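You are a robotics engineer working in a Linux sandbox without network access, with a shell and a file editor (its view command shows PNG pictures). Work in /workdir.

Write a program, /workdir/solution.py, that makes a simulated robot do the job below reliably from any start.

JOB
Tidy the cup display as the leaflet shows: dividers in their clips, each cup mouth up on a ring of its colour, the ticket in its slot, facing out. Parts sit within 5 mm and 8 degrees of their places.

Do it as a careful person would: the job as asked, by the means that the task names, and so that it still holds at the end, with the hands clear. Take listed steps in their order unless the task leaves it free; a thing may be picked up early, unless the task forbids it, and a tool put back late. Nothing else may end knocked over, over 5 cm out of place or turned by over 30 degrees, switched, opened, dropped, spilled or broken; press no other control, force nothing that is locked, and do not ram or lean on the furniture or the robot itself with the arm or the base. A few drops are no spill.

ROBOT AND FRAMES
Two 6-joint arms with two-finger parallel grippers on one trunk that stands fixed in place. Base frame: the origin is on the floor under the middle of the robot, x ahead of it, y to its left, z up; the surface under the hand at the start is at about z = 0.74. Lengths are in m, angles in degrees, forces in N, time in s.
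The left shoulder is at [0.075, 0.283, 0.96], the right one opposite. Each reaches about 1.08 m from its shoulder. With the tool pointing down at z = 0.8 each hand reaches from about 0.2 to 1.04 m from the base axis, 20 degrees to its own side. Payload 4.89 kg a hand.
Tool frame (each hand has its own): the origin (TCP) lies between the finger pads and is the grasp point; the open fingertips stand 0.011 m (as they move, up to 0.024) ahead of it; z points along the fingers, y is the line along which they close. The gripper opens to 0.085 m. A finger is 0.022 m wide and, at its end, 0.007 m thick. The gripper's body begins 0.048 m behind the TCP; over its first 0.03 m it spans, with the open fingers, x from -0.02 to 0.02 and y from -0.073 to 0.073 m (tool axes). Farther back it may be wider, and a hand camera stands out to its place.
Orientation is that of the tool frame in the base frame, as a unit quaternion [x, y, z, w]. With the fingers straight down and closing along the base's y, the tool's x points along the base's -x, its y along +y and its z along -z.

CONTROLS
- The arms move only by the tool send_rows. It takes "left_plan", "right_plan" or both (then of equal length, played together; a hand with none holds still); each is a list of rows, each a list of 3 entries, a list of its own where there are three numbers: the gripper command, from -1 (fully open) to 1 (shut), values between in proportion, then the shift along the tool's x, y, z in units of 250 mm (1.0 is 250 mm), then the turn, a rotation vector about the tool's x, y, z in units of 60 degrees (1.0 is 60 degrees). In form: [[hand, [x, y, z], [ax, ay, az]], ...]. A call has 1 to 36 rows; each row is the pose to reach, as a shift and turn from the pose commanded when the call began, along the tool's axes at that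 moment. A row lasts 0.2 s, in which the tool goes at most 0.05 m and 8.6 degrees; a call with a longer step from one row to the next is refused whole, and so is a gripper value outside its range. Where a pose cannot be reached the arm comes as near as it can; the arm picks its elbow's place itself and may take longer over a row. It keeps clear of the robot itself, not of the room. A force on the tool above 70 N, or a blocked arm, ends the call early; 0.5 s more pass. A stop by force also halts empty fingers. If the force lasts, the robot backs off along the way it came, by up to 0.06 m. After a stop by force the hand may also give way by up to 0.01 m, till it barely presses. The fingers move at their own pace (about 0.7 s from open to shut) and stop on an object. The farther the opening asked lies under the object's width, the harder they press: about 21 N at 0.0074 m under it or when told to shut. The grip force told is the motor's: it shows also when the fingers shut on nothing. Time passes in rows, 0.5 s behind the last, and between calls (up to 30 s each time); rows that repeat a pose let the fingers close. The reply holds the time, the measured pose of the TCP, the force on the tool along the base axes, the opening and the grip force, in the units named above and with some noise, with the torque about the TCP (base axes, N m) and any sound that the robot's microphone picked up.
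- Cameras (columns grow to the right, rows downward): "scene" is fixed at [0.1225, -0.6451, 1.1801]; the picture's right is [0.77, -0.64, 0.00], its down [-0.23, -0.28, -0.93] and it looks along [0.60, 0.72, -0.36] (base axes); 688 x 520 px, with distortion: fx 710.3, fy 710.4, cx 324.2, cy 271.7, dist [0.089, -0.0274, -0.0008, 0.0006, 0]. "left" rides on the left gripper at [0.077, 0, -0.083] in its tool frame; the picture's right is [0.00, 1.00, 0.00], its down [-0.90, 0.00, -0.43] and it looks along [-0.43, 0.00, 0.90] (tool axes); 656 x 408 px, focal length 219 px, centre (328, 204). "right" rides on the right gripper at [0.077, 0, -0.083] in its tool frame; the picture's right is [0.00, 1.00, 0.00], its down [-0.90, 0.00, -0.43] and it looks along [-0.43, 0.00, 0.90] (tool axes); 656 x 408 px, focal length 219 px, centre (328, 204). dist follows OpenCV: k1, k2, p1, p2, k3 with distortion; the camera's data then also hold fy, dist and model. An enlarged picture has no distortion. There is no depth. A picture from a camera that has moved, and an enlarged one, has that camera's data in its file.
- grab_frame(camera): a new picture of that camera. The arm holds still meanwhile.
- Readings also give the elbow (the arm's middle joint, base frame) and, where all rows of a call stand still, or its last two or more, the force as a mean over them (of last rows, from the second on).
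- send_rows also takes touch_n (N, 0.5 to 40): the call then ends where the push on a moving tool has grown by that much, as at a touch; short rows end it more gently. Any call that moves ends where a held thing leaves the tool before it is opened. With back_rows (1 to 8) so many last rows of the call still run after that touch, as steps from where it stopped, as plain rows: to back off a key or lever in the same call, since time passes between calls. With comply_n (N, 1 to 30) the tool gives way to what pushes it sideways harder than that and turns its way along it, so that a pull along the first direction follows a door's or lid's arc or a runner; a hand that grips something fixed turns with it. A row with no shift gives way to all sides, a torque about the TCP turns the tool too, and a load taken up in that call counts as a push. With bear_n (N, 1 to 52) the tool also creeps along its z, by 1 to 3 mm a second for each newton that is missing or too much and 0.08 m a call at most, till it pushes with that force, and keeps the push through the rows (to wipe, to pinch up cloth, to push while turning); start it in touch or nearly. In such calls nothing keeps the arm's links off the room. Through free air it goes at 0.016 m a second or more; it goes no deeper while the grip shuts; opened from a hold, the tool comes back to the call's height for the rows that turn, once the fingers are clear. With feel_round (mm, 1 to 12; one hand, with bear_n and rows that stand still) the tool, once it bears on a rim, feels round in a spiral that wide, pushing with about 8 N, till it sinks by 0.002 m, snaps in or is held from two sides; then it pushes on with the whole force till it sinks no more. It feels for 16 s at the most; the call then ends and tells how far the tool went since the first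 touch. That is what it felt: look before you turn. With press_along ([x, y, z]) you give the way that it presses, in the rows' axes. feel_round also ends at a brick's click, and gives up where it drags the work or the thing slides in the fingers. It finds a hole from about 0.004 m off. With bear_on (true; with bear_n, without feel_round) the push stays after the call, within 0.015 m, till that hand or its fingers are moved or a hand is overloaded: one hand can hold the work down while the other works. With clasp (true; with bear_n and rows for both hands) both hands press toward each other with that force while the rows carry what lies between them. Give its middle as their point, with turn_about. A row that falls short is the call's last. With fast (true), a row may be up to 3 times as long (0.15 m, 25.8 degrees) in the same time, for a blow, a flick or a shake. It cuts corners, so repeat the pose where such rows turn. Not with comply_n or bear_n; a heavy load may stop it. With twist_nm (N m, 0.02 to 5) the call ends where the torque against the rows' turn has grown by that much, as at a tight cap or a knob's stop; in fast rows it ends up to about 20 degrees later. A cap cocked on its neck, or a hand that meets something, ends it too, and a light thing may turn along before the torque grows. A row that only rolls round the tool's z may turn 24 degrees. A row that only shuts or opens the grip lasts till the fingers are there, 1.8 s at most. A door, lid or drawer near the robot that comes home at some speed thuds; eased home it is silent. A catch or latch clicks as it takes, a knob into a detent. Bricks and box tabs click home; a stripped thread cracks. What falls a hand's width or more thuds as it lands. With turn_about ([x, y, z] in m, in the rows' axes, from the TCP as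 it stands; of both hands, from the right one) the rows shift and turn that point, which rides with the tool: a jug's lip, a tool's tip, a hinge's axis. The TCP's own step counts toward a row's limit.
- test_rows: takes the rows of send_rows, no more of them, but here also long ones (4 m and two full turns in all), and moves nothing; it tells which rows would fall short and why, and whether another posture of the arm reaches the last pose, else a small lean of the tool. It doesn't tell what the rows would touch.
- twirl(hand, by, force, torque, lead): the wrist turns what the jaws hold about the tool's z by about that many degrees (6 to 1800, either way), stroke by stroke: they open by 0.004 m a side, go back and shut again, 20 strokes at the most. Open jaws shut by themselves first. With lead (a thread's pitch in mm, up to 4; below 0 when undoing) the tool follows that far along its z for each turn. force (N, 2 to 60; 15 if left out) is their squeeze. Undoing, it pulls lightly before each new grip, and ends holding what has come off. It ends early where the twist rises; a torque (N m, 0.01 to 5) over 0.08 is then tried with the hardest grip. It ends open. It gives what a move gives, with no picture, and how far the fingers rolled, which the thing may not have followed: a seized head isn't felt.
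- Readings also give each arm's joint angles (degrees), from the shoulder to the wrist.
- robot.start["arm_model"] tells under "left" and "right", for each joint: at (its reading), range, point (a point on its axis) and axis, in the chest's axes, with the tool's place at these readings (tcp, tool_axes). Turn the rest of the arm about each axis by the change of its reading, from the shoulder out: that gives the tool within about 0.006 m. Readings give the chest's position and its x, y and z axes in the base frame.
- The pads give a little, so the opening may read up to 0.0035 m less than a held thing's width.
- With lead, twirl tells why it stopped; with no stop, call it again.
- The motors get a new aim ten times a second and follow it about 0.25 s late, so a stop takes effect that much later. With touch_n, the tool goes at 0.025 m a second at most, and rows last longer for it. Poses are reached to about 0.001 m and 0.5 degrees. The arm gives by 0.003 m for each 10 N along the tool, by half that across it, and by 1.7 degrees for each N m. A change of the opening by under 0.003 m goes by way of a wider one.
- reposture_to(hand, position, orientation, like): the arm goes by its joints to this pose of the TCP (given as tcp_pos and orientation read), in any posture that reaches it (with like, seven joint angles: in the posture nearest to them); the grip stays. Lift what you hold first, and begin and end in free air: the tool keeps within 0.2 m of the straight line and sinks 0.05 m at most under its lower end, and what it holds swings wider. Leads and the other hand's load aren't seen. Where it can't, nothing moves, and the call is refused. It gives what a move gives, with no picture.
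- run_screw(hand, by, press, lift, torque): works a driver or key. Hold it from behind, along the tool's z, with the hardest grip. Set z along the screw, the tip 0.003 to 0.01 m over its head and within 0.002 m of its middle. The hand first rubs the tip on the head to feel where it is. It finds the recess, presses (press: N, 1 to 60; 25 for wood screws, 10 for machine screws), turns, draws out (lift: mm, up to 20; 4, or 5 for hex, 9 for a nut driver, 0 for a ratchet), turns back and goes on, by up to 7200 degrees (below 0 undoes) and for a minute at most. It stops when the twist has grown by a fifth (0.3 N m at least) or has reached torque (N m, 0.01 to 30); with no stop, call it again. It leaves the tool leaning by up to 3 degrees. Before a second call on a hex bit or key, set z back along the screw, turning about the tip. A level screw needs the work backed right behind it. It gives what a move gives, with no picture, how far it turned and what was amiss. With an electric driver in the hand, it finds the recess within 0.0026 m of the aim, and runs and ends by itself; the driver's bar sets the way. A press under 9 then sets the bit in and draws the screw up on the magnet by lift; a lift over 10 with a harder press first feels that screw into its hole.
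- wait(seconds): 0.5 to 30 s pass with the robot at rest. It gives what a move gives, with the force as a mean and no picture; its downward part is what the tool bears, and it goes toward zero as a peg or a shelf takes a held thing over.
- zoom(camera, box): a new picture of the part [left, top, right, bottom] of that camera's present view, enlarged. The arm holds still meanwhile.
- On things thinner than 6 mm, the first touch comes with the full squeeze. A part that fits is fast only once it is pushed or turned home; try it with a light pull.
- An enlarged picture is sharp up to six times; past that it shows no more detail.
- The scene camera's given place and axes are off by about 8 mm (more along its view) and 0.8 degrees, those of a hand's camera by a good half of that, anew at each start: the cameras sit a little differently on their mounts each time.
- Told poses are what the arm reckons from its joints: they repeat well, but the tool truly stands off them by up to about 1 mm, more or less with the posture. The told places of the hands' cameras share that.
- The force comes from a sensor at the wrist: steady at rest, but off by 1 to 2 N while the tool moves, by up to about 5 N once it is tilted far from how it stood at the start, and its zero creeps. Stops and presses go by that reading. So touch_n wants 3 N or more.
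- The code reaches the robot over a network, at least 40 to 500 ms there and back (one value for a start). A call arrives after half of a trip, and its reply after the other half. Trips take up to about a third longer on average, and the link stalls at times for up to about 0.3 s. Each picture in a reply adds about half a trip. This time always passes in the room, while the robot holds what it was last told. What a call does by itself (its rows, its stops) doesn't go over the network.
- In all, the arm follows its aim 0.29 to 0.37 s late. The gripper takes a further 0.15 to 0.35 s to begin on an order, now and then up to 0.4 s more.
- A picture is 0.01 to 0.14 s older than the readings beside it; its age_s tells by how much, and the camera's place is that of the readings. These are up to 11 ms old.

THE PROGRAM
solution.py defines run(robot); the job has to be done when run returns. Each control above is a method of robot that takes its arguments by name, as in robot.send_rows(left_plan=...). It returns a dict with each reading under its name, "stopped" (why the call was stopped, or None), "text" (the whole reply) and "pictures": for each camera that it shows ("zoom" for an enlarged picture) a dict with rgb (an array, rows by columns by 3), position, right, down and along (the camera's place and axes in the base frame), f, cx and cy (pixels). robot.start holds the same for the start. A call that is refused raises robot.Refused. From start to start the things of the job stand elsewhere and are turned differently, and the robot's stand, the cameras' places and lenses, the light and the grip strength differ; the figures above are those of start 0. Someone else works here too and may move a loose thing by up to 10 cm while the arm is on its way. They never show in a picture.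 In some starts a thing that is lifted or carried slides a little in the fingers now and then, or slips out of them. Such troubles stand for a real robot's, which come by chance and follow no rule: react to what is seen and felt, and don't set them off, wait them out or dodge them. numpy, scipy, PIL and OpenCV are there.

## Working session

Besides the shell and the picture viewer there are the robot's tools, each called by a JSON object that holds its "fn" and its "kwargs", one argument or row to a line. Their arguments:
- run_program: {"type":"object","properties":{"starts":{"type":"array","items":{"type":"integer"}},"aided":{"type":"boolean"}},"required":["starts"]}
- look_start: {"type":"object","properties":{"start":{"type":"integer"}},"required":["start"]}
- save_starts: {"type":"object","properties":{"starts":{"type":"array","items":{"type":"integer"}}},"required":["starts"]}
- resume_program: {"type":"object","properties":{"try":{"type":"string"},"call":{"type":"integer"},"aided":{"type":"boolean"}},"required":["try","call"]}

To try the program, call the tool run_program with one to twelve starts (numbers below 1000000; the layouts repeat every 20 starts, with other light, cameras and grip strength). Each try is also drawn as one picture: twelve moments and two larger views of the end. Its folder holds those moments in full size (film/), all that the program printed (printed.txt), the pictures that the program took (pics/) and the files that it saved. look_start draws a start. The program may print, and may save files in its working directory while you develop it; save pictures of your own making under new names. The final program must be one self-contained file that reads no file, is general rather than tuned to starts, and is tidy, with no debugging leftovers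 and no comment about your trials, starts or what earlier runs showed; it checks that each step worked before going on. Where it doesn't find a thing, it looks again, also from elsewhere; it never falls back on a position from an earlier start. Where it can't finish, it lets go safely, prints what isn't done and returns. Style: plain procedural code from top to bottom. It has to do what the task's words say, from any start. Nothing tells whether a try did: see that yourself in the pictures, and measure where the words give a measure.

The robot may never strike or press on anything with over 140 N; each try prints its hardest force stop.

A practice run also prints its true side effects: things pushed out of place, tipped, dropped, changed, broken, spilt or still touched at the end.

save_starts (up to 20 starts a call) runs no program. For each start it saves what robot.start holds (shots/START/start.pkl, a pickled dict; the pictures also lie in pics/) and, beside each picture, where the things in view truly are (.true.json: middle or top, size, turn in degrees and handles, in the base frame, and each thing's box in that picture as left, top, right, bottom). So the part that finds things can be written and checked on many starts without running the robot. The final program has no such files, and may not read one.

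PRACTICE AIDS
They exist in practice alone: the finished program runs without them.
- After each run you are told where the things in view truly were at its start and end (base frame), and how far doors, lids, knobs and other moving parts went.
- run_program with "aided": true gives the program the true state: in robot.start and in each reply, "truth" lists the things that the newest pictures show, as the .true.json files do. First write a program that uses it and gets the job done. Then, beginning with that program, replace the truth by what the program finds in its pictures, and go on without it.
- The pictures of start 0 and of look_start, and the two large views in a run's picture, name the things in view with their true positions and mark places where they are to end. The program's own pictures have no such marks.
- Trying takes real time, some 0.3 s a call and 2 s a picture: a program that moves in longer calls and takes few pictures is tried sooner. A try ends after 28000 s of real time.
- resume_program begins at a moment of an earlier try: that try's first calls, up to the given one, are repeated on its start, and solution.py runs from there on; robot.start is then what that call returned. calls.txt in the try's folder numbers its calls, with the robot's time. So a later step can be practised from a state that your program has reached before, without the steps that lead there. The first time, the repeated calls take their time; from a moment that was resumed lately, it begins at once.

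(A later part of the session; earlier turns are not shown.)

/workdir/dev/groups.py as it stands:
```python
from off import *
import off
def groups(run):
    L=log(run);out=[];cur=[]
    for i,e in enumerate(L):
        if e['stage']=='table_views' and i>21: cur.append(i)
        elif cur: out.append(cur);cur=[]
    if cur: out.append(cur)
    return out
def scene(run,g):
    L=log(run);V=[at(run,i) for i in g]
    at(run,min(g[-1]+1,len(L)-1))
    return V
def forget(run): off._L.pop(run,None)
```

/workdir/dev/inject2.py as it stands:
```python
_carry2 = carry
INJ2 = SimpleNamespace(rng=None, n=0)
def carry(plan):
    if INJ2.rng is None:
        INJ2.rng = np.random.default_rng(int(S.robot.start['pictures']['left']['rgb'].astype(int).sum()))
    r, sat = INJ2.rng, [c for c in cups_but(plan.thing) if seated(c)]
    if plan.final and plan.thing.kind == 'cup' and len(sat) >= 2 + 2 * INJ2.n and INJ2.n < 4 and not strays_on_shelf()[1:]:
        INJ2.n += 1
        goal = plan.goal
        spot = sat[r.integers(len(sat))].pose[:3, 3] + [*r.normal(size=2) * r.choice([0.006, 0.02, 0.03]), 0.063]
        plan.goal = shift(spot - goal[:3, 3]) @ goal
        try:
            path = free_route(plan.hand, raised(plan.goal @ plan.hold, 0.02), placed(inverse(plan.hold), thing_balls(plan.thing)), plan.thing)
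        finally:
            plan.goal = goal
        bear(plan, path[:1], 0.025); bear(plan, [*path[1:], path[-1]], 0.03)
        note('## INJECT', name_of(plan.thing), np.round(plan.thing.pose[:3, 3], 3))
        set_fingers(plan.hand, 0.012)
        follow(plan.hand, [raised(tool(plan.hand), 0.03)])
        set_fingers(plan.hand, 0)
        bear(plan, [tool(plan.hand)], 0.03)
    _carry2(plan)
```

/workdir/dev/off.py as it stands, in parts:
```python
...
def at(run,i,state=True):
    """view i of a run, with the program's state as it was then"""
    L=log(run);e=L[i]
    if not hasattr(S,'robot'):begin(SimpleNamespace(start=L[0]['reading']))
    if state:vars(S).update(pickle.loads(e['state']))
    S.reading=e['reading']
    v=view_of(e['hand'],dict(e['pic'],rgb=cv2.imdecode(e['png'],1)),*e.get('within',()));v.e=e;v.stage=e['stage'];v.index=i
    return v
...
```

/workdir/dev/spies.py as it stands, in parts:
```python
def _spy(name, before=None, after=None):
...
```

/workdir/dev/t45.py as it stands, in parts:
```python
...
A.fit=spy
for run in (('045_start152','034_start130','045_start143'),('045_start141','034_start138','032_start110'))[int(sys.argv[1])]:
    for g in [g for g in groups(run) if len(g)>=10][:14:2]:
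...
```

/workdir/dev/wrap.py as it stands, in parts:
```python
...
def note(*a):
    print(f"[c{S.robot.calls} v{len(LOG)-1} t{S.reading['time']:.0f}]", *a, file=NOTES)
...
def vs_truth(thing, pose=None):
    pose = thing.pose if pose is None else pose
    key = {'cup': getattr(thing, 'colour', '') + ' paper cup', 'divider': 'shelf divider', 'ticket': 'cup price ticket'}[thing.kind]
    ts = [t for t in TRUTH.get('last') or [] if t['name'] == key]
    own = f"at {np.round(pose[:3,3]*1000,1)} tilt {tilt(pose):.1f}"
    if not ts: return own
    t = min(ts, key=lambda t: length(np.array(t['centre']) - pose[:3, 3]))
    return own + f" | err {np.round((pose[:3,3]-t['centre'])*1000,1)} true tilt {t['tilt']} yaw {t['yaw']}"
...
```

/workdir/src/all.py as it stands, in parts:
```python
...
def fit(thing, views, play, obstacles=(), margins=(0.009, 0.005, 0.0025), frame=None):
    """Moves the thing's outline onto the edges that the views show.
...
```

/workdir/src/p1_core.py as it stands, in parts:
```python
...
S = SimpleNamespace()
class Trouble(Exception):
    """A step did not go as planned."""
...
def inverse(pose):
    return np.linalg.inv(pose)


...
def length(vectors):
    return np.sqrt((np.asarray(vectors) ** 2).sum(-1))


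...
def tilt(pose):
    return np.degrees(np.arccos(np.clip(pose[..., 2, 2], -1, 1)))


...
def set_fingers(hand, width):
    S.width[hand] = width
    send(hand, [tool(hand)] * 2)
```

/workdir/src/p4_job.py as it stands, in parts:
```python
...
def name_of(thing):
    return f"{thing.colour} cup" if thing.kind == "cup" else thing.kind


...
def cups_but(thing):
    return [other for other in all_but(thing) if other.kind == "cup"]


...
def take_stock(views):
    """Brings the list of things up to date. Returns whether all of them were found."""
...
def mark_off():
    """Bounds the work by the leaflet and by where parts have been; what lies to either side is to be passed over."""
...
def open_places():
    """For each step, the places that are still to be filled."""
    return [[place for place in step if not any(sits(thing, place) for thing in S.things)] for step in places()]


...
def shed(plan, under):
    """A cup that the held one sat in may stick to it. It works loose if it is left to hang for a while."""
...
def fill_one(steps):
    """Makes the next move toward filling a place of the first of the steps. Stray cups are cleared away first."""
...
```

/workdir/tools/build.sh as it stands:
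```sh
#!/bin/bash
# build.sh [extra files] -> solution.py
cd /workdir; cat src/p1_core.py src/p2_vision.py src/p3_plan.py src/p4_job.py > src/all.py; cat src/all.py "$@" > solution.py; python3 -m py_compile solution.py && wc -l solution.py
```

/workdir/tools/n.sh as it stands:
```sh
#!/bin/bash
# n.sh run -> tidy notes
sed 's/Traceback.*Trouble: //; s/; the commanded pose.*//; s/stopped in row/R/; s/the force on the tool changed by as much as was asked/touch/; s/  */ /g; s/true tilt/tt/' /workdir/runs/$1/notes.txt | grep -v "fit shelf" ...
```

```bash
cd /workdir; cat > dev/t46.py <<'EOF'
from groups import *
run='045_start141'
for g in [g for g in groups(run) if len(g)>=10 and g[0] in (172,185,198,227,240)]:
    V=[at(run,i) for i in g[:10]]; at(run,g[0]); S.setbacks=0; S.holding=None
    take_stock(V); mark_off()
    steps=[s for s in open_places() if s]
    got=[]
    class Stop(Exception): pass
    def fake(plan): got.append(plan); raise Stop
    A.move_cup=fake
    try: A.fill_one(steps)
    except (Stop,Trouble) as e: 
        p=got[0] if got else None
        print(g[0],repr(e),p and (name_of(p.thing),np.round(p.thing.pose[:3,3],3),p.hand,p.grip.cost,p.final,np.round(p.goal[:3,3],3),round(p.score,1)),flush=True)
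EOF
cd dev; timeout 500 python3 t46.py; cd ..; tools/n.sh 045_start141 170 | sed -n '/v17[12] /,$p' | grep -E "TAKE|TROUBLE|INJECT" | head -24
```

```text
172 Stop() ('orange cup', array([ 0.695, -0.08 ,  0.8  ]), 'right', 5, True, array([ 0.628, -0.073,  0.783]), np.float64(-6.8))
185 Stop() ('orange cup', array([ 0.694, -0.078,  0.8  ]), 'left', 5, True, array([ 0.628, -0.073,  0.783]), np.float64(-6.6))
198 Stop() ('orange cup', array([ 0.694, -0.077,  0.8  ]), 'left', 5, True, array([ 0.628, -0.073,  0.783]), np.float64(-6.6))
227 Stop() ('orange cup', array([ 0.696, -0.081,  0.8  ]), 'right', 5, True, array([ 0.628, -0.073,  0.783]), np.float64(-6.8))
240 Stop() ('orange cup', array([ 0.696, -0.082,  0.8  ]), 'left', 5, True, array([ 0.628, -0.073,  0.783]), np.float64(-6.6))
[c687 v171 t1460] ## INJECT orange cup [ 0.695 -0.077 0.882]
[c691 v171 t1466] TROUBLE the orange cup has left the fingers | 
[c713 v181 t1519] == TAKE orange cup left lean 6 final 1 goal [ 0.628 -0.073 0.783] tilt 0 score -6.8 at [694.4 -80. 800.2] tilt 1.2 | err [-0.6 -1. 0.2] tt 0 yaw 46.0
[c723 v183 t1555] TROUBLE a orange cup is not where it was | 
[c754 v194 t1624] == TAKE orange cup left lean 6 final 1 goal [ 0.628 -0.073 0.783] tilt 0 score -6.7 at [694.3 -78. 800.3] tilt 1.3 | err [-0.7 -1. 0.3] tt 0 yaw 47.0
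[c764 v196 t1653] TROUBLE a orange cup is not where it was | 
[c795 v207 t1722] == TAKE orange cup right lean 6 final 1 goal [ 0.628 -0.073 0.783] tilt 0 score -6.8 at [694.3 -76.8 800.3] tilt 1.4 | err [-0.7 -0.8 0.3] tt 0 yaw 49.0
[c813 v212 t1762] == TAKE ticket right lean 0 final 1 goal [ 0.573 -0.067 0.773] tilt 0 score -5.6 at [ 644.5 -440.3 765.9] tilt 1.3 | err [-0.5 -0.3 -1.1] tt 0 yaw -180.
[c840 v222 t1814] == TAKE orange cup right lean 6 final 1 goal [ 0.694 -0.08 0.783] tilt 0 score -0.1 at [638.7 -73.6 799.9] tilt 1.9 | err [ 0.7 -0.6 -0.1] tt 0 yaw 50.0
[c854 v225 t1844] == TAKE green cup left lean 6 final 0 goal [0.73 0.139 0.771] tilt 0 score -7.2 at [768.1 -21. 783.1] tilt 0.0 | err [ 0.1 -1. 0.1] tt 0 yaw 75.0
[c857 v226 t1858] TROUBLE a orange cup is not where it was | 
[c881 v236 t1916] == TAKE orange cup left lean 6 final 1 goal [ 0.628 -0.073 0.783] tilt 0 score -6.9 at [695.1 -81.2 800.1] tilt 1.3 | err [-0.9 -1.2 0.1] tt 0 yaw 49.0
[c891 v238 t1948] TROUBLE a orange cup is not where it was | 
[c922 v249 t2016] == TAKE orange cup right lean 6 final 1 goal [ 0.628 -0.073 0.783] tilt 0 score -6.8 at [695.7 -81.5 800.3] tilt 1.3 | err [-1.3 -0.5 0.3] tt 0 yaw 48.0
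[c986 v275 t2187] == TAKE orange cup right lean 6 final 1 goal [ 0.694 -0.08 0.783] tilt 0 score -0.1 at [627.2 -72.6 800.1] tilt 0.7 | err [-0.8 -0.6 0.1] tt 0 yaw 45.0
[c1022 v288 t2299] == TAKE orange cup left lean 6 final 1 goal [ 0.628 -0.073 0.783] tilt 0 score -6.6 at [692.6 -80.7 800.4] tilt 1.4 | err [-1.4 -0.7 -0.6] tt 0 yaw 42.
[c1032 v290 t2331] TROUBLE a orange cup is not where it was | 
[c1063 v301 t2400] == TAKE orange cup left lean 6 final 0 goal [0.73 0.139 0.771] tilt 0 score -7.5 at [692.4 -81. 800.4] tilt 1.2 | err [-0.6 -1. 0.4] tt 0 yaw 43.0
[c1073 v303 t2436] TROUBLE a orange cup is not where it was | 
[c1126 v324 t2582] == TAKE orange cup left lean 6 final 1 goal [ 0.694 -0.08 0.783] tilt 0 score -0.3 at [692.6 -80. 800. ] tilt 1.3 | err [-1.4 -1. -1. ] tt 0 yaw 43.0
[c1162 v337 t2693] == TAKE orange cup left lean 6 final 1 goal [ 0.628 -0.073 0.783] tilt 0 score -6.7 at [696.5 -81.1 800.2] tilt 1.1 | err [-0.5 -1.1 -0.8] tt 0 yaw 37.
[c1172 v339 t2728] TROUBLE a orange cup is not where it was | 
[c1203 v350 t2797] == TAKE orange cup left lean 6 final 1 goal [ 0.628 -0.073 0.783] tilt 0 score -6.9 at [696.2 -80.9 800.3] tilt 1.2 | err [-0.8 -0.9 -0.7] tt 0 yaw 40.
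[c1213 v352 t2827] TROUBLE a orange cup is not where it was | 
```

```bash
cd /workdir; rm -rf src_050; cp -r src src_050; python3 - <<'EOF'
s=open('dev/inject2.py').read()
s=s.replace("len(sat) >= 2 + 2 * INJ2.n and INJ2.n < 4","len(sat) >= 1 + 3 * INJ2.n and INJ2.n < 3")
s=s.replace("r.normal(size=2) * r.choice([0.006, 0.02, 0.03]), 0.063]","r.normal(size=2) * 0.002, r.choice([0.03, 0.05, 0.063])]")
s=s.replace("set_fingers(plan.hand, 0.012)\n","set_fingers(plan.hand, 0.014)\n")
s+='''
_fill_one = fill_one
T0 = time.time()
def fill_one(steps):
    if S.robot.calls > 1100 or time.time() - T0 > 2900:
        S.setbacks = 9
        raise Trouble('dev bound')
    return _fill_one(steps)
_spy('shed', lambda p, u: note('   shed?', name_of(u), vs_truth(u)), lambda r, p, u: note('   shed', vs_truth(u)))
'''
open('dev/inject3.py','w').write(s)
EOF
tools/build.sh dev/wrap.py dev/spies.py dev/inject3.py dev/run_full.py
```

```text
2241 solution.py
```

{"fn": "run_program", "kwargs": {
  "starts": [141,152,166,174],
  "aided": true
}}

```text
start 141: the program ran to its end; ended at 1609 s after 728 calls; force stops 0; side effects: none; picture: runs/050_start141/film.png
truly, at the start (base frame, m): cup display shelf middle [0.686, -0.078, 0.766], turned -96.0 degrees; shelf divider middle [0.665, -0.35, 0.791], turned 0.0 degrees; shelf divider middle [0.665, -0.395, 0.791], turned 0.0 degrees; cup price ticket middle [0.645, -0.44, 0.767], turned -180.0 degrees; blue paper cup middle [0.466, 0.107, 0.765], turned -60.0 degrees; orange paper cup middle [0.442, 0.201, 0.771], turned 103.0 degrees; green paper cup middle [0.661, 0.125, 0.771], turned 85.0 degrees; blue paper cup middle [0.567, 0.235, 0.765], turned -153.0 degrees; orange paper cup middle [0.746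, 0.132, 0.765], turned 14.0 degrees; green paper cup middle [0.772, 0.265, 0.765], turned -136.0 degrees; green paper cup middle [0.504, -0.277, 0.765], turned -88.0 degrees; blue paper cup middle [0.456, -0.053, 0.771], turned -135.0 degrees; orange paper cup middle [0.749, -0.282, 0.765], turned 43.0 degrees; name plate middle [0.555, -0.61, 0.764], turned -90.0 degrees; top rail middle [0.645, -0.64, 0.758], turned -90.0 degrees
truly, at the end (base frame, m): cup display shelf middle [0.686, -0.079, 0.766], turned -96.0 degrees; shelf divider middle [0.708, 0.03, 0.797], turned -6.0 degrees; shelf divider middle [0.684, -0.188, 0.797], turned -6.0 degrees; cup price ticket middle [0.573, -0.067, 0.773], turned -96.0 degrees; blue paper cup middle [0.688, -0.146, 0.783], turned -112.0 degrees; orange paper cup middle [0.762, -0.087, 0.783], turned 92.0 degrees; green paper cup middle [0.768, -0.021, 0.783], turned 173.0 degrees; blue paper cup middle [0.621, -0.139, 0.783], turned -134.0 degrees; orange paper cup middle [0.629, -0.072, 0.783], turned 42.0 degrees; green paper cup middle [0.635, -0.005, 0.783], turned 163.0 degrees; green paper cup middle [0.702, -0.013, 0.783], turned -71.0 degrees; blue paper cup middle [0.754, -0.153, 0.783], turned -119.0 degrees; orange paper cup middle [0.695, -0.08, 0.783], turned -1.0 degrees; name plate middle [0.555, -0.61, 0.764], turned -90.0 degrees; display hook middle [0.534, 0.661, 0.779], turned -90.0 degrees; display hook middle [0.534, 0.713, 0.779], turned -90.0 degrees
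Looking round again: the blue cup has left the fingers.
Looking round again: the blue cup has left the fingers.
Looking round again: one green cup is not where it was.
Looking round again: the blue cup has left the fingers.
Looking round again: one green cup is not where it was.
Looking round again: the blue cup did not stay as it was set down.
The display is tidy.
END 1.3 2.3/2 0.8 1.0 0.9 0.6 1.0 0.6 1.2 0.6 1.3 0.5y-180
sim 1609.1 real 2271 calls 728 views 199 MB 337

start 152: the program ran to its end; ended at 1115 s after 589 calls; force stops 0; side effects: none; picture: runs/050_start152/film.png
truly, at the start (base frame, m): cup display shelf middle [0.684, 0.015, 0.766], turned -91.0 degrees; shelf divider middle [0.665, -0.25, 0.791], turned 0.0 degrees; shelf divider middle [0.665, -0.295, 0.791], turned 0.0 degrees; cup price ticket middle [0.645, -0.34, 0.767], turned -180.0 degrees; blue paper cup middle [0.555, 0.258, 0.765], turned -66.0 degrees; orange paper cup middle [0.516, 0.366, 0.771], turned 94.0 degrees; green paper cup middle [0.37, 0.19, 0.771], turned 5.0 degrees; blue paper cup middle [0.66, 0.327, 0.765], turned -164.0 degrees; orange paper cup middle [0.733, 0.219, 0.765], turned 21.0 degrees; green paper cup middle [0.817, 0.337, 0.765], turned -91.0 degrees; green paper cup middle [0.44, -0.057, 0.765], turned -111.0 degrees; blue paper cup middle [0.565, -0.173, 0.771], turned 89.0 degrees; orange paper cup middle [0.677, -0.177, 0.765], turned 85.0 degrees; figure cassette middle [0.74, -0.54, 0.796], turned -90.0 degrees; name plate middle [0.555, -0.51, 0.764], turned -90.0 degrees; top rail middle [0.645, -0.54, 0.758], turned -90.0 degrees
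truly, at the end (base frame, m): cup display shelf middle [0.684, 0.015, 0.766], turned -91.0 degrees; shelf divider middle [0.695, 0.123, 0.797], turned -1.0 degrees; shelf divider middle [0.693, -0.095, 0.797], turned -1.0 degrees; cup price ticket middle [0.571, 0.016, 0.773], turned -90.0 degrees; blue paper cup middle [0.694, -0.051, 0.783], turned -103.0 degrees; orange paper cup middle [0.761, 0.013, 0.783], turned 66.0 degrees; green paper cup middle [0.76, 0.082, 0.783], turned 4.0 degrees; blue paper cup middle [0.626, -0.053, 0.783], turned 98.0 degrees; orange paper cup middle [0.627, 0.016, 0.783], turned 67.0 degrees; green paper cup middle [0.625, 0.08, 0.783], turned -103.0 degrees; green paper cup middle [0.695, 0.081, 0.783], turned -127.0 degrees; blue paper cup middle [0.759, -0.053, 0.783], turned 73.0 degrees; orange paper cup middle [0.694, 0.014, 0.783], turned 133.0 degrees; name plate middle [0.555, -0.51, 0.764], turned -90.0 degrees; square pole middle [0.555, -0.63, 0.788], turned -90.0 degrees; top rail middle [0.645, -0.54, 0.758], turned -90.0 degrees
Looking round again: the blue cup has left the fingers.
Looking round again: the blue cup has left the fingers.
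Looking round again: the blue cup has left the fingers.
Looking round again: one green cup is not where it was.
The display is tidy.
END 2.7/2 1.5/2 1.0 0.6 1.9 1.9 2.3 1.7 3.0 1.9 1.5 0.3y-179
sim 1114.9 real 1686 calls 589 views 154 MB 336

start 166: the program ran to its end; ended at 1427 s after 662 calls; force stops 0; side effects: none; picture: runs/050_start166/film.png
truly, at the start (base frame, m): cup display shelf middle [0.669, 0.014, 0.766], turned -89.0 degrees; shelf divider middle [0.665, -0.25, 0.791], turned 0.0 degrees; shelf divider middle [0.665, -0.295, 0.791], turned 0.0 degrees; cup price ticket middle [0.645, -0.34, 0.767], turned -180.0 degrees; blue paper cup middle [0.468, 0.16, 0.765], turned -37.0 degrees; orange paper cup middle [0.46, 0.33, 0.771], turned -91.0 degrees; green paper cup middle [0.647, 0.205, 0.771], turned -52.0 degrees; blue paper cup middle [0.66, 0.352, 0.765], turned -154.0 degrees; orange paper cup middle [0.745, 0.214, 0.765], turned -3.0 degrees; green paper cup middle [0.772, 0.345, 0.765], turned -140.0 degrees; green paper cup middle [0.621, -0.169, 0.765], turned -103.0 degrees; blue paper cup middle [0.412, -0.121, 0.771], turned 133.0 degrees; orange paper cup middle [0.749, -0.172, 0.765], turned 72.0 degrees; name plate middle [0.555, -0.51, 0.764], turned -90.0 degrees; figure cassette middle [0.74, -0.54, 0.796], turned -90.0 degrees; top rail middle [0.645, -0.54, 0.758], turned -90.0 degrees
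truly, at the end (base frame, m): cup display shelf middle [0.669, 0.014, 0.766], turned -89.0 degrees; shelf divider middle [0.677, 0.123, 0.797], turned 1.0 degrees; shelf divider middle [0.682, -0.095, 0.797], turned 1.0 degrees; cup price ticket middle [0.556, 0.012, 0.773], turned -89.0 degrees; blue paper cup middle [0.68, -0.05, 0.783], turned -60.0 degrees; orange paper cup middle [0.747, 0.015, 0.783], turned -112.0 degrees; green paper cup middle [0.746, 0.083, 0.783], turned -79.0 degrees; blue paper cup middle [0.614, -0.053, 0.783], turned 129.0 degrees; orange paper cup middle [0.611, 0.012, 0.783], turned 100.0 degrees; green paper cup middle [0.677, 0.081, 0.783], turned -155.0 degrees; green paper cup middle [0.607, 0.079, 0.783], turned -136.0 degrees; blue paper cup middle [0.746, -0.052, 0.783], turned 142.0 degrees; orange paper cup middle [0.678, 0.015, 0.783], turned 29.0 degrees; name plate middle [0.555, -0.51, 0.764], turned -90.0 degrees; square pole middle [0.555, -0.63, 0.788], turned -90.0 degrees; top rail middle [0.645, -0.54, 0.758], turned -90.0 degrees
Looking round again: the blue cup has left the fingers.
Looking round again: the blue cup has left the fingers.
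Looking round again: the green cup is not where it was.
Looking round again: the blue cup has left the fingers.
Looking round again: one green cup is not where it was.
The display is tidy.
END 2.3/2 2.4/1 2.8 0.8 2.4 0.9 3.0 1.0 2.5 2.3 1.0 0.5y180
sim 1426.6 real 1981 calls 662 views 172 MB 336

start 174: the program ran to its end; ended at 1151 s after 569 calls; force stops 0; side effects: none; picture: runs/050_start174/film.png
truly, at the start (base frame, m): cup display shelf middle [0.596, 0.028, 0.766], turned -89.0 degrees; shelf divider middle [0.665, -0.25, 0.791], turned 0.0 degrees; shelf divider middle [0.665, -0.295, 0.791], turned 0.0 degrees; cup price ticket middle [0.645, -0.34, 0.767], turned -180.0 degrees; blue paper cup middle [0.557, 0.25, 0.765], turned -99.0 degrees; orange paper cup middle [0.409, 0.271, 0.771], turned 18.0 degrees; green paper cup middle [0.663, 0.21, 0.771], turned -50.0 degrees; blue paper cup middle [0.583, 0.356, 0.765], turned -140.0 degrees; orange paper cup middle [0.766, 0.176, 0.765], turned 5.0 degrees; green paper cup middle [0.823, 0.332, 0.765], turned -108.0 degrees; green paper cup middle [0.488, -0.19, 0.765], turned -76.0 degrees; blue paper cup middle [0.475, -0.289, 0.771], turned 31.0 degrees; orange paper cup middle [0.723, -0.184, 0.765], turned 63.0 degrees; cup display leaflet middle [0.916, 0.04, 0.873], turned -90.0 degrees
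truly, at the end (base frame, m): cup display shelf middle [0.596, 0.028, 0.766], turned -89.0 degrees; shelf divider middle [0.604, 0.138, 0.797], turned 1.0 degrees; shelf divider middle [0.607, -0.082, 0.797], turned 1.0 degrees; cup price ticket middle [0.483, 0.027, 0.773], turned -89.0 degrees; blue paper cup middle [0.605, -0.038, 0.783], turned -142.0 degrees; orange paper cup middle [0.671, 0.029, 0.783], turned 7.0 degrees; green paper cup middle [0.669, 0.095, 0.783], turned -62.0 degrees; blue paper cup middle [0.539, -0.039, 0.783], turned 142.0 degrees; orange paper cup middle [0.538, 0.027, 0.783], turned -90.0 degrees; green paper cup middle [0.536, 0.094, 0.783], turned -79.0 degrees; green paper cup middle [0.603, 0.096, 0.783], turned -83.0 degrees; blue paper cup middle [0.672, -0.038, 0.783], turned 41.0 degrees; orange paper cup middle [0.604, 0.029, 0.783], turned -107.0 degrees; name plate middle [0.555, -0.51, 0.764], turned -90.0 degrees; square pole middle [0.555, -0.63, 0.788], turned -90.0 degrees; top rail middle [0.645, -0.54, 0.758], turned -90.0 degrees
Looking round again: the blue cup has left the fingers.
Looking round again: the blue cup has left the fingers.
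Looking round again: the blue cup has left the fingers.
The display is tidy.
END 0.9 1.0 2.1 0.7 0.9 1.3 1.1 1.2 1.0 1.0 0.6 0.5y-180
sim 1150.9 real 1691 calls 569 views 145 MB 336
```

```bash
cd /workdir; for s in 141 152 166 174; do echo "=== $s"; tools/n.sh 050_start$s 190 | grep -E -A9 "INJECT" | grep -E "INJECT|TROUBLE|TAKE|shed|done" ; done | cut -c1-175
```

```text
=== 141
[c123 v42 t294] ## INJECT blue cup [ 0.773 -0.02 0.878]
[c127 v42 t300] TROUBLE the blue cup has left the fingers | 
[c149 v52 t353] == TAKE blue cup right lean 6 final 1 goal [ 0.754 -0.154 0.783] tilt 0 score -0.5 at [761.1 -23.8 832.6] tilt 38.7 | err [ 0.1 -0.8 0.6] tt 39 yaw -108.0
[c155 v53 t374] shed? green cup at [766.5 -16.7 782.8] tilt 0.0 | err [ 0.5 -0.7 -0.2] tt 0 yaw 93.0
[c156 v54 t374] shed at [766.5 -16.7 782.8] tilt 0.0 | err [-1.5 -1.7 -0.2] tt 0 yaw 88.0
[c268 v74 t587] ## INJECT blue cup [ 0.766 -0.024 0.882]
[c272 v74 t593] TROUBLE the blue cup has left the fingers | 
[c294 v84 t646] == TAKE blue cup left lean 6 final 1 goal [ 0.687 -0.147 0.783] tilt 0 score -5.8 at [767. -22.3 804. ] tilt 0.8 | err [-1. -1.3 0. ] tt 0 yaw -98.0
[c301 v85 t677] shed? green cup at [768.2 -21.7 782.8] tilt 0.0 | err [ 0.2 -0.7 -0.2] tt 0 yaw 94.0
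[c302 v86 t677] shed at [768.2 -21.7 782.8] tilt 0.0 | err [ 0.2 -0.7 -20.2] tt 0 yaw 95.0
[c471 v123 t1036] ## INJECT blue cup [ 0.77 -0.025 0.893]
[c475 v123 t1042] TROUBLE the blue cup has left the fingers | 
[c497 v133 t1096] == TAKE blue cup right lean 6 final 1 goal [ 0.62 -0.139 0.783] tilt 0 score -7.2 at [766.3 -22.8 799.8] tilt 0.0 | err [-0.7 -0.8 -0.2] tt 0 yaw -155.0
[c503 v134 t1114] shed? green cup at [766.9 -22. 782.8] tilt 0.0 | err [-0.1 0. -0.2] tt 0 yaw 93.0
[c508 v137 t1133] shed at [766.9 -22. 782.8] tilt 0.0 | err [-3.1 -1. -0.2] tt 0 yaw 92.0
=== 152
[c109 v39 t243] ## INJECT blue cup [0.762 0.081 0.88 ]
[c113 v39 t248] TROUBLE the blue cup has left the fingers | 
[c135 v49 t297] == TAKE blue cup right lean 6 final 1 goal [ 0.76 -0.053 0.784] tilt 0 score -0.6 at [762.7 75.2 832.4] tilt 30.2 | err [-0.3 0.2 1.4] tt 30 yaw 90.0
[c141 v50 t315] shed? green cup at [759.9 82.3 784.2] tilt 0.0 | err [-0.1 0.3 1.2] tt 0 yaw 6.0
[c142 v51 t315] shed at [759.9 82.3 784.2] tilt 0.0 | err [-0.1 0.3 1.2] tt 0 yaw 4.0
[c241 v68 t484] ## INJECT blue cup [0.696 0.082 0.912]
[c245 v68 t489] TROUBLE the blue cup has left the fingers | 
[c267 v78 t536] == TAKE blue cup right lean 6 final 1 goal [ 0.693 -0.053 0.784] tilt 0 score -0.4 at [691.1 70.9 833.5] tilt 39.5 | err [ 0.1 -0.1 0.5] tt 40 yaw -98.0
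[c273 v79 t557] shed? green cup at [692.2 79.7 784.2] tilt 0.0 | err [ 0.2 -0.3 1.2] tt 0 yaw -121.0
[c274 v80 t557] shed at [692.2 79.7 784.2] tilt 0.0 | err [-2.8 -1.3 1.2] tt 0 yaw -127.0
[c401 v101 t757] ## INJECT blue cup [0.628 0.081 0.898]
[c405 v101 t762] TROUBLE the blue cup has left the fingers | 
[c427 v111 t809] == TAKE blue cup left lean 6 final 1 goal [ 0.626 -0.052 0.784] tilt 0 score -5.7 at [627.1 81.5 804.8] tilt 0.8 | err [0.1 0.5 0.8] tt 0 yaw 108.0
[c434 v112 t834] shed? green cup at [627.5 81.3 784.2] tilt 0.0 | err [0.5 0.3 1.2] tt 0 yaw -102.0
[c439 v115 t852] shed at [627.5 81.3 784.2] tilt 0.0 | err [2.5 1.3 1.2] tt 0 yaw -103.0
=== 166
[c109 v39 t270] ## INJECT blue cup [0.743 0.085 0.881]
[c113 v39 t277] TROUBLE the blue cup has left the fingers | 
[c135 v49 t330] == TAKE blue cup right lean 6 final 1 goal [ 0.748 -0.051 0.784] tilt 0 score -0.4 at [744.4 76.1 832.9] tilt 36.0 | err [0.4 1.1 0.9] tt 36 yaw 148.0
[c141 v50 t350] shed? green cup at [745.1 83.8 784. ] tilt 0.0 | err [ 1.1 -0.2 1. ] tt 0 yaw -80.0
[c142 v51 t350] shed at [745.1 83.8 784. ] tilt 0.0 | err [-0.9 0.8 1. ] tt 0 yaw -79.0
[c244 v68 t542] ## INJECT blue cup [0.676 0.084 0.894]
[c248 v68 t548] TROUBLE the blue cup has left the fingers | 
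[c270 v78 t602] == TAKE blue cup right lean 6 final 1 goal [ 0.681 -0.052 0.784] tilt 0 score -0.4 at [679.2 79.8 833.2] tilt 41.1 | err [0.2 0.8 1.2] tt 41 yaw -40.0
[c276 v79 t626] shed? green cup at [676.7 87.2 784. ] tilt 0.0 | err [ 0.7 -0.8 1. ] tt 0 yaw -148.0
[c277 v80 t626] shed at [676.7 87.2 784. ] tilt 0.0 | err [ 1.7 -2.8 1. ] tt 0 yaw -152.0
[c474 v119 t1023] ## INJECT blue cup [0.612 0.078 0.899]
[c478 v119 t1029] TROUBLE the blue cup has left the fingers | 
[c500 v129 t1081] == TAKE blue cup right lean 6 final 1 goal [ 0.614 -0.054 0.784] tilt 0 score -5.7 at [609.4 79.3 804.7] tilt 0.8 | err [0.4 0.3 0.7] tt 0 yaw 140.0
[c506 v130 t1102] shed? green cup at [610.2 79. 784. ] tilt 0.0 | err [ 1.2 -0. 1. ] tt 0 yaw -137.0
[c511 v133 t1121] shed at [610.2 79. 784. ] tilt 0.0 | err [ 3.2 -0. 1. ] tt 0 yaw -136.0
=== 174
[c109 v39 t262] ## INJECT blue cup [0.67 0.093 0.869]
[c113 v39 t268] TROUBLE the blue cup has left the fingers | 
[c137 v49 t321] == TAKE blue cup right lean 6 final 1 goal [ 0.672 -0.038 0.784] tilt 0 score -6.8 at [670.5 95.2 800.8] tilt 0.0 | err [-0.5 0.2 -0.2] tt 0 yaw 54.0
[c143 v50 t339] shed? green cup at [670.8 95.2 783.8] tilt 0.0 | err [-0.2 0.2 0.8] tt 0 yaw -59.0
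[c146 v52 t348] shed at [670.8 95.2 783.8] tilt 0.0 | err [1.8 0.2 0.8] tt 0 yaw -62.0
[c250 v69 t537] ## INJECT blue cup [0.603 0.098 0.909]
[c254 v69 t543] TROUBLE the blue cup has left the fingers | 
[c276 v79 t593] == TAKE blue cup right lean 6 final 1 goal [ 0.605 -0.038 0.784] tilt 0 score -0.3 at [604.8 88.1 831.8] tilt 33.1 | err [-0.2 0.1 -0.2] tt 34 yaw -133.0
[c282 v80 t617] shed? green cup at [607.1 95.4 783.8] tilt 0.0 | err [-0.9 -0.6 0.8] tt 0 yaw -83.0
[c283 v81 t617] shed at [607.1 95.4 783.8] tilt 0.0 | err [-0.9 0.4 0.8] tt 0 yaw -87.0
```

```bash
cd /workdir; (tools/n.sh 050_start141 190 | sed -n '/^\[c294 /,/^\[c471 /p' | grep -v STOCK | head -34; echo ...;  tools/n.sh 050_start141 190 | sed -n '/^\[c497 /,$p' | grep -v STOCK | head -32; echo == 152; tools/n.sh 050_start152 190 | sed -n '/^\[c427 /,$p' | grep -v STOCK | head -18; echo == 166; tools/n.sh 050_start166 190 | sed -n '/^\[c500 /,$p' | grep -v STOCK | head -18 ) | cut -c1-150
```

```text
[c294 v84 t646] == TAKE blue cup left lean 6 final 1 goal [ 0.687 -0.147 0.783] tilt 0 score -5.8 at [767. -22.3 804. ] tilt 0.8 | err [-1. -1.3 0. ] 
[c297 v85 t668] fit cup seen 0.77/71 moved [-0.5 0.2 0. ] 0.0
[c301 v85 t677] shed? green cup at [768.2 -21.7 782.8] tilt 0.0 | err [ 0.2 -0.7 -0.2] tt 0 yaw 94.0
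[c302 v86 t677] fit cup seen 0.24/76 moved [-1.1 0.6 6. ] 0.0
[c302 v86 t677] shed at [768.2 -21.7 782.8] tilt 0.0 | err [ 0.2 -0.7 -20.2] tt 0 yaw 95.0
[c302 v86 t677] gripped 0.0047 23.9 under 0
[c305 v87 t681] fit cup seen 0.73/63 moved [ 0.4 -1.1 -0.9] 0.5
[c305 v87 t681] TROUBLE one green cup is not where it was | 
[c309 v87 t689] letgo 0.0045 24.0 [ 1.4 -0.9 1.4] [ 0.7 -0.8 0.5]
[c312 v88 t693] fit cup seen 0.77/71 moved [ 1.1 -1.2 0. ] 0.0
[c312 v88 t693] done at [767.7 -23.3 804. ] tilt 0.8 | err [-1.3 -1.3 -1. ] tt 0 yaw -97.0 [ 1.1 -1.2 0. ]
[c336 v98 t751] == TAKE blue cup left lean 6 final 1 goal [ 0.687 -0.147 0.783] tilt 0 score -5.4 at [768. -23.1 804.5] tilt 0.5 | err [-1. -1.1 -0.5]
[c339 v99 t768] fit cup seen 0.87/70 moved [-1. -0.3 0. ] 0.0
[c343 v99 t776] shed? green cup at [768.8 -22.8 782.8] tilt 0.0 | err [-0.2 -0.8 -0.2] tt 0 yaw 96.0
[c344 v100 t776] fit cup seen 0.48/62 moved [-1.2 -0. 17.4] 0.0
[c346 v101 t786] fit cup seen 0.41/58 moved [-0.8 0. 16.3] 0.0
[c348 v102 t795] fit cup seen 0.36/58 moved [-1.3 1.1 -4.1] 0.0
[c348 v102 t795] shed at [768.8 -22.8 782.8] tilt 0.0 | err [ 2.8 -2.8 -0.2] tt 0 yaw 95.0
[c348 v102 t795] gripped 0.0047 23.4 under 0
[c351 v103 t800] fit cup seen 0.84/56 moved [-0.5 0.1 0.1] 1.4
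[c353 v103 t804] letgo 0.0047 24.0 [1.7 0.1 1.2] [ 0. -0.2 0.8]
[c356 v104 t808] fit cup seen 0.76/90 moved [0.2 0.1 0. ] 0.0
[c356 v104 t808] done at [ 687.2 -146.6 782.8] tilt 0.0 | err [-0.8 -0.6 -0.2] tt 0 yaw -112.0 [0.2 0.1 0. ]
[c356 v104 t808] == TAKE orange cup right lean 60 final 0 goal [ 0.455 -0.236 0.771] tilt 0 score -7.5 at [ 749.2 -282.8 764.3] tilt 83.0 | err [ 0.2 
[c359 v105 t822] fit cup seen 0.65/96 moved [ 1.1 -0.6 0. ] 0.4
[c371 v106 t841] fit cup seen 0.73/41 moved [ 1.3 -1.2 4.3] 5.6
[c371 v106 t841] gripped 0.0535 0.7 under -2.5
[c374 v107 t847] fit cup seen 0.98/42 moved [ 0.8 0.4 -0.5] 0.2
[c376 v107 t850] letgo 0.0532 0.0 [ 0.3 1.7 -2. ] [-0.5 0.4 -0.4]
[c379 v108 t854] fit cup seen 1.00/60 moved [0.6 0. 0. ] 0.0
[c379 v108 t854] done at [ 455.6 -235.8 770.8] tilt 0.0 | err [ 0.6 -0.8 -0.2] tt 0 yaw -2.0 [0.6 0. 0. ]
[c379 v108 t854] == TAKE orange cup right lean 6 final 1 goal [ 0.694 -0.08 0.783] tilt 0 score -0.1 at [ 455.6 -235.8 770.8] tilt 0.0 | err [ 0.6 -0.
[c381 v109 t858] fit cup seen 0.89/90 moved [-0.6 -0.3 0. ] 0.0
[c385 v109 t866] gripped 0.0047 23.9 under 0
...
[c497 v133 t1096] == TAKE blue cup right lean 6 final 1 goal [ 0.62 -0.139 0.783] tilt 0 score -7.2 at [766.3 -22.8 799.8] tilt 0.0 | err [-0.7 -0.8 -
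[c499 v134 t1106] fit cup seen 0.80/69 moved [0.1 0.8 0. ] 0.0
[c503 v134 t1114] shed? green cup at [766.9 -22. 782.8] tilt 0.0 | err [-0.1 0. -0.2] tt 0 yaw 93.0
[c504 v135 t1114] fit cup seen 0.37/81 moved [-0.4 -1.2 13.6] 0.0
[c506 v136 t1124] fit cup seen 0.33/78 moved [-0.2 -0.3 15.4] 0.0
[c508 v137 t1133] fit cup seen 0.31/65 moved [ 0.9 0.3 -3.1] 0.0
[c508 v137 t1133] shed at [766.9 -22. 782.8] tilt 0.0 | err [-3.1 -1. -0.2] tt 0 yaw 92.0
[c508 v137 t1133] gripped 0.0045 23.8 under 0
[c511 v138 t1138] fit cup seen 0.85/71 moved [0.1 1.3 0.4] 1.6
[c511 v138 t1138] TROUBLE one green cup is not where it was | 
[c515 v138 t1146] letgo 0.0045 23.9 [-0.5 -1.4 1.1] [ 0.3 -0.4 0.2]
[c518 v139 t1150] fit cup seen 0.80/69 moved [0.3 0.3 0. ] 0.0
[c518 v139 t1150] done at [766.7 -21.7 799.8] tilt 0.0 | err [-0.3 0.3 -0.2] tt 0 yaw -156.0 [0.3 0.3 0. ]
[c542 v149 t1207] == TAKE blue cup right lean 6 final 1 goal [ 0.62 -0.139 0.783] tilt 0 score -7.0 at [765.8 -22.6 800.3] tilt 0.8 | err [-1.2 -0.6 0
[c544 v150 t1218] fit cup seen 0.80/69 moved [0.7 0.6 0. ] 0.0
[c548 v150 t1226] shed? green cup at [766.5 -22.1 782.8] tilt 0.0 | err [-0.5 -0.1 -0.2] tt 0 yaw 91.0
[c549 v151 t1226] fit cup seen 0.23/71 moved [-1.2 -0.9 3.9] 0.0
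[c549 v151 t1226] shed at [766.5 -22.1 782.8] tilt 0.0 | err [ -0.5 -0.1 -21.2] tt 0 yaw 91.0
[c549 v151 t1226] gripped 0.0047 24.7 under 0
[c552 v152 t1230] fit cup seen 0.67/67 moved [-1.3 0.2 0.2] 0.3
[c554 v152 t1233] !! R 1 (right hand): touch
[c554 v152 t1235] letgo 0.0047 23.6 [ 0.5 -0.3 0.8] [ 0.8 -0.1 16.5]
[c557 v153 t1238] fit cup seen 0.43/96 moved [0.6 1.1 0. ] 0.0
[c557 v153 t1238] TROUBLE the blue cup did not stay as it was set down | 
[c581 v163 t1294] == TAKE blue cup right lean 6 final 0 goal [ 0.455 -0.136 0.771] tilt 0 score -12.6 at [ 620.1 -139.8 800. ] tilt 1.1 | err [-0.9 -0
[c583 v164 t1312] fit cup seen 0.80/69 moved [ 0.2 -0.7 0. ] 0.0
[c587 v164 t1321] shed? green cup at [ 620.3 -139.2 782.8] tilt 0.0 | err [-0.7 -0.2 -0.2] tt 0 yaw 129.0
[c588 v165 t1321] fit cup seen 0.42/73 moved [ 0.4 -1.6 17. ] 0.0
[c590 v166 t1330] fit cup seen 0.46/74 moved [ 0.1 -1.7 17.5] 0.0
[c592 v167 t1340] fit cup seen 0.27/66 moved [-1.5 -1.7 -0.3] 0.0
[c592 v167 t1340] shed at [ 620.3 -139.2 782.8] tilt 0.0 | err [ 2.3 -0.2 -0.2] tt 0 yaw 127.0
[c592 v167 t1340] gripped 0.0045 24.1 under 0
== 152
[c427 v111 t809] == TAKE blue cup left lean 6 final 1 goal [ 0.626 -0.052 0.784] tilt 0 score -5.7 at [627.1 81.5 804.8] tilt 0.8 | err [0.1 0.5 0.8] 
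[c430 v112 t826] fit cup seen 0.83/69 moved [-0.6 -0.2 0. ] 0.0
[c434 v112 t834] shed? green cup at [627.5 81.3 784.2] tilt 0.0 | err [0.5 0.3 1.2] tt 0 yaw -102.0
[c435 v113 t834] fit cup seen 0.39/76 moved [-0.8 -0.4 20. ] 0.0
[c437 v114 t843] fit cup seen 0.38/78 moved [-1.4 0.3 21.8] 0.0
[c439 v115 t852] fit cup seen 0.41/75 moved [-3.9 0.7 2.9] 0.0
[c439 v115 t852] shed at [627.5 81.3 784.2] tilt 0.0 | err [2.5 1.3 1.2] tt 0 yaw -103.0
[c439 v115 t852] gripped 0.0043 28.6 under 0
[c442 v116 t856] fit cup seen 0.91/64 moved [ 0.1 -0.6 0.6] 0.5
[c444 v116 t860] letgo 0.0043 28.7 [-0.4 0.5 2.2] [-0. 0. 0.4]
[c447 v117 t863] fit cup seen 0.78/91 moved [-0.3 -0.9 0. ] 0.0
[c447 v117 t863] done at [625.5 -52.8 784.2] tilt 0.0 | err [-0.5 0.2 1.2] tt 0 yaw 98.0 [-0.3 -0.9 0. ]
[c447 v117 t863] == TAKE orange cup left lean 67 final 0 goal [0.705 0.24 0.766] tilt 83 score -13.5 at [733. 219.3 765.7] tilt 83.0 | err [0. 0.3 0.7
[c449 v118 t868] fit cup seen 0.83/36 moved [-0.2 -0.6 0. ] 0.1
[c465 v119 t888] fit cup seen 0.96/25 moved [-0.2 0.2 0.3] 0.6
[c465 v119 t888] gripped 0.0528 0.9 under -1.5
[c468 v120 t892] fit cup seen 0.95/19 moved [-0.1 0. 0.2] 1.1
[c470 v120 t895] letgo 0.0528 0.2 [-1.1 -0.5 1.4] [ 0.1 0.2 -0.3]
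== 166
[c500 v129 t1081] == TAKE blue cup right lean 6 final 1 goal [ 0.614 -0.054 0.784] tilt 0 score -5.7 at [609.4 79.3 804.7] tilt 0.8 | err [0.4 0.3 0.7
[c502 v130 t1094] fit cup seen 0.86/70 moved [-0.3 -0.4 0. ] 0.0
[c506 v130 t1102] shed? green cup at [610.2 79. 784. ] tilt 0.0 | err [ 1.2 -0. 1. ] tt 0 yaw -137.0
[c507 v131 t1102] fit cup seen 0.18/79 moved [-1.6 -0.3 12.6] 0.0
[c509 v132 t1112] fit cup seen 0.22/78 moved [-1.3 -1.2 10.6] 0.0
[c511 v133 t1121] fit cup seen 0.39/71 moved [-2.7 -1.4 3.7] 0.0
[c511 v133 t1121] shed at [610.2 79. 784. ] tilt 0.0 | err [ 3.2 -0. 1. ] tt 0 yaw -136.0
[c511 v133 t1121] gripped 0.0045 21.9 under 0
[c514 v134 t1126] fit cup seen 0.82/68 moved [ 0.7 -0.8 0.8] 0.9
[c516 v134 t1130] letgo 0.0045 22.0 [-0.5 -0.6 3.3] [0.1 0.6 0.8]
[c519 v135 t1134] fit cup seen 0.69/90 moved [1.2 0.4 0. ] 0.0
[c519 v135 t1134] done at [614.8 -53.3 784. ] tilt 0.0 | err [ 0.8 -0.3 1. ] tt 0 yaw 129.0 [1.2 0.4 0. ]
[c519 v135 t1134] == TAKE orange cup left lean 74 final 0 goal [0.705 0.24 0.765] tilt 83 score -14.0 at [745.2 214.6 765.5] tilt 83.0 | err [0.2 0.6 
[c522 v136 t1146] fit cup seen 0.81/36 moved [-0.1 0.5 0. ] 0.1
[c538 v137 t1171] fit cup seen 1.00/23 moved [ 0.2 -0.2 -0.2] 1.1
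[c538 v137 t1171] gripped 0.0525 0.9 under -1.5
[c541 v138 t1176] fit cup seen 0.91/23 moved [ 0.3 0. -0.1] 1.3
[c543 v138 t1180] letgo 0.0525 0.3 [-0.3 0.4 -0.6] [-0.1 -0.4 0.1]
```

```bash
cd /workdir; cat > dev/t47.py <<'EOF'
from groups import *
import re
for run in ('050_start141','050_start152','050_start166','050_start174','049_start123'):
    notes=open(f'/workdir/runs/{run}/notes.txt').read().split('\n')
    spans=[];a=None
    for l in notes:
        m=re.match(r'\[c\d+ v(\d+) t\d+\]\s+shed(\??) ',l)
        if m and m[2]: a=int(m[1])+1
        elif m: spans+=list(range(a,int(m[1])+1))
    for i in spans:
        v=at(run,i); top=S.holding.thing; org=S.holding.origin
        under=min(cups_but(top),key=lambda c:length(c.pose[:3,3]-org[:3,3]))
        t=min((t for t in v.e['truth'] if t['name'].startswith(under.colour)),key=lambda t:length(np.array(t['centre'])-under.pose[:3,3]))
        d=(t['centre']-under.pose[:3,3])*1000
        up=SimpleNamespace(**vars(under)); up.pose=top.pose@inverse(org)@under.pose
        out=[]
        for ps,ph,m in ((0.002,0.001,(0.005,0.0025)),(0.001,0.001,(0.004,0.0025)),(0.003,0.003,(0.005,0.0025))):
            s=fit(under,[v],[ps,ps,0,0,0,0],(),m); h=fit(up,[v],[ph,ph,0,0,0,0],(),m)
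            out.append(f"{s.seen:.2f}/{h.seen:.2f} {'OK ' if (s.seen>h.seen)==(d[2]<8) else 'BAD'} e{length((s.pose[:3,3]-t['centre'])[:2])*1000:.1f}")
        print(run[-3:],i,f'toptilt {tilt(org):2.0f}',np.round(d),' | '.join(out),flush=True)
    forget(run)
EOF
cd dev; timeout 500 python3 t47.py
```

```text
141 54 toptilt 39 [1. 2. 0.] 0.36/0.40 BAD e1.0 | 0.36/0.37 BAD e1.1 | 0.33/0.37 BAD e0.9
141 86 toptilt  1 [-0.  1. 20.] 0.19/0.32 OK  e2.8 | 0.21/0.31 OK  e2.7 | 0.19/0.32 OK  e2.9
141 100 toptilt  1 [-1.  1. 20.] 0.14/0.52 OK  e0.3 | 0.14/0.52 OK  e0.3 | 0.14/0.52 OK  e0.3
141 101 toptilt  1 [-1.  1. 20.] 0.13/0.49 OK  e0.9 | 0.16/0.49 OK  e0.8 | 0.11/0.47 OK  e0.8
141 102 toptilt  1 [-3.  3.  0.] 0.36/0.15 OK  e1.7 | 0.35/0.15 OK  e1.8 | 0.36/0.15 OK  e1.7
141 135 toptilt  0 [ 1.  1. 20.] 0.22/0.42 OK  e3.2 | 0.22/0.42 OK  e2.5 | 0.22/0.40 OK  e3.3
141 136 toptilt  0 [ 1.  1. 20.] 0.22/0.43 OK  e3.1 | 0.20/0.43 OK  e2.6 | 0.22/0.45 OK  e3.4
141 137 toptilt  0 [3. 1. 0.] 0.29/0.24 OK  e1.8 | 0.28/0.27 OK  e1.8 | 0.29/0.27 OK  e1.8
141 151 toptilt  1 [ 1.  0. 21.] 0.25/0.35 OK  e3.3 | 0.24/0.35 OK  e2.9 | 0.25/0.34 OK  e3.3
141 165 toptilt  1 [-0. -1. 20.] 0.28/0.43 OK  e2.5 | 0.27/0.42 OK  e2.5 | 0.28/0.42 OK  e2.5
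141 166 toptilt  1 [-0. -1. 19.] 0.25/0.49 OK  e1.8 | 0.25/0.49 OK  e1.7 | 0.25/0.49 OK  e1.8
141 167 toptilt  1 [-2.  0.  0.] 0.30/0.26 OK  e2.1 | 0.31/0.26 OK  e2.1 | 0.30/0.28 OK  e2.1
152 51 toptilt 30 [ 0. -0. -1.] 0.60/0.25 OK  e0.8 | 0.60/0.25 OK  e0.8 | 0.60/0.22 OK  e0.8
152 80 toptilt 40 [ 3.  1. -1.] 0.85/0.23 OK  e0.8 | 0.85/0.26 OK  e0.9 | 0.85/0.24 OK  e0.8
152 113 toptilt  1 [-0. -1. 19.] 0.26/0.42 OK  e0.7 | 0.24/0.42 OK  e0.8 | 0.26/0.42 OK  e0.7
152 114 toptilt  1 [-0. -1. 19.] 0.24/0.39 OK  e0.5 | 0.24/0.39 OK  e0.6 | 0.24/0.39 OK  e0.5
152 115 toptilt  1 [-2. -1. -1.] 0.37/0.13 OK  e1.3 | 0.37/0.16 OK  e1.2 | 0.37/0.14 OK  e1.3
166 51 toptilt 36 [ 1. -1. -1.] 0.69/0.18 OK  e0.7 | 0.69/0.20 OK  e0.7 | 0.69/0.22 OK  e0.7
166 80 toptilt 41 [-2.  3. -1.] 0.75/0.15 OK  e1.3 | 0.75/0.26 OK  e1.4 | 0.75/0.14 OK  e1.3
166 131 toptilt  1 [-1.  0. 19.] 0.27/0.59 OK  e3.0 | 0.25/0.59 OK  e2.9 | 0.30/0.59 OK  e3.0
166 132 toptilt  1 [-1.  0. 18.] 0.24/0.58 OK  e2.9 | 0.25/0.56 OK  e2.7 | 0.24/0.58 OK  e2.9
166 133 toptilt  1 [-3.  0. -1.] 0.39/0.12 OK  e1.5 | 0.39/0.11 OK  e1.6 | 0.39/0.16 OK  e1.5
174 51 toptilt  0 [-1. -0. 19.] 0.18/0.64 OK  e1.3 | 0.15/0.62 OK  e1.2 | 0.18/0.66 OK  e1.3
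174 52 toptilt  0 [-2. -0. -1.] 0.39/0.21 OK  e1.0 | 0.37/0.19 OK  e0.9 | 0.39/0.21 OK  e1.0
174 81 toptilt 33 [ 1. -0. -1.] 0.83/0.36 OK  e1.2 | 0.83/0.35 OK  e1.1 | 0.83/0.35 OK  e1.2
```

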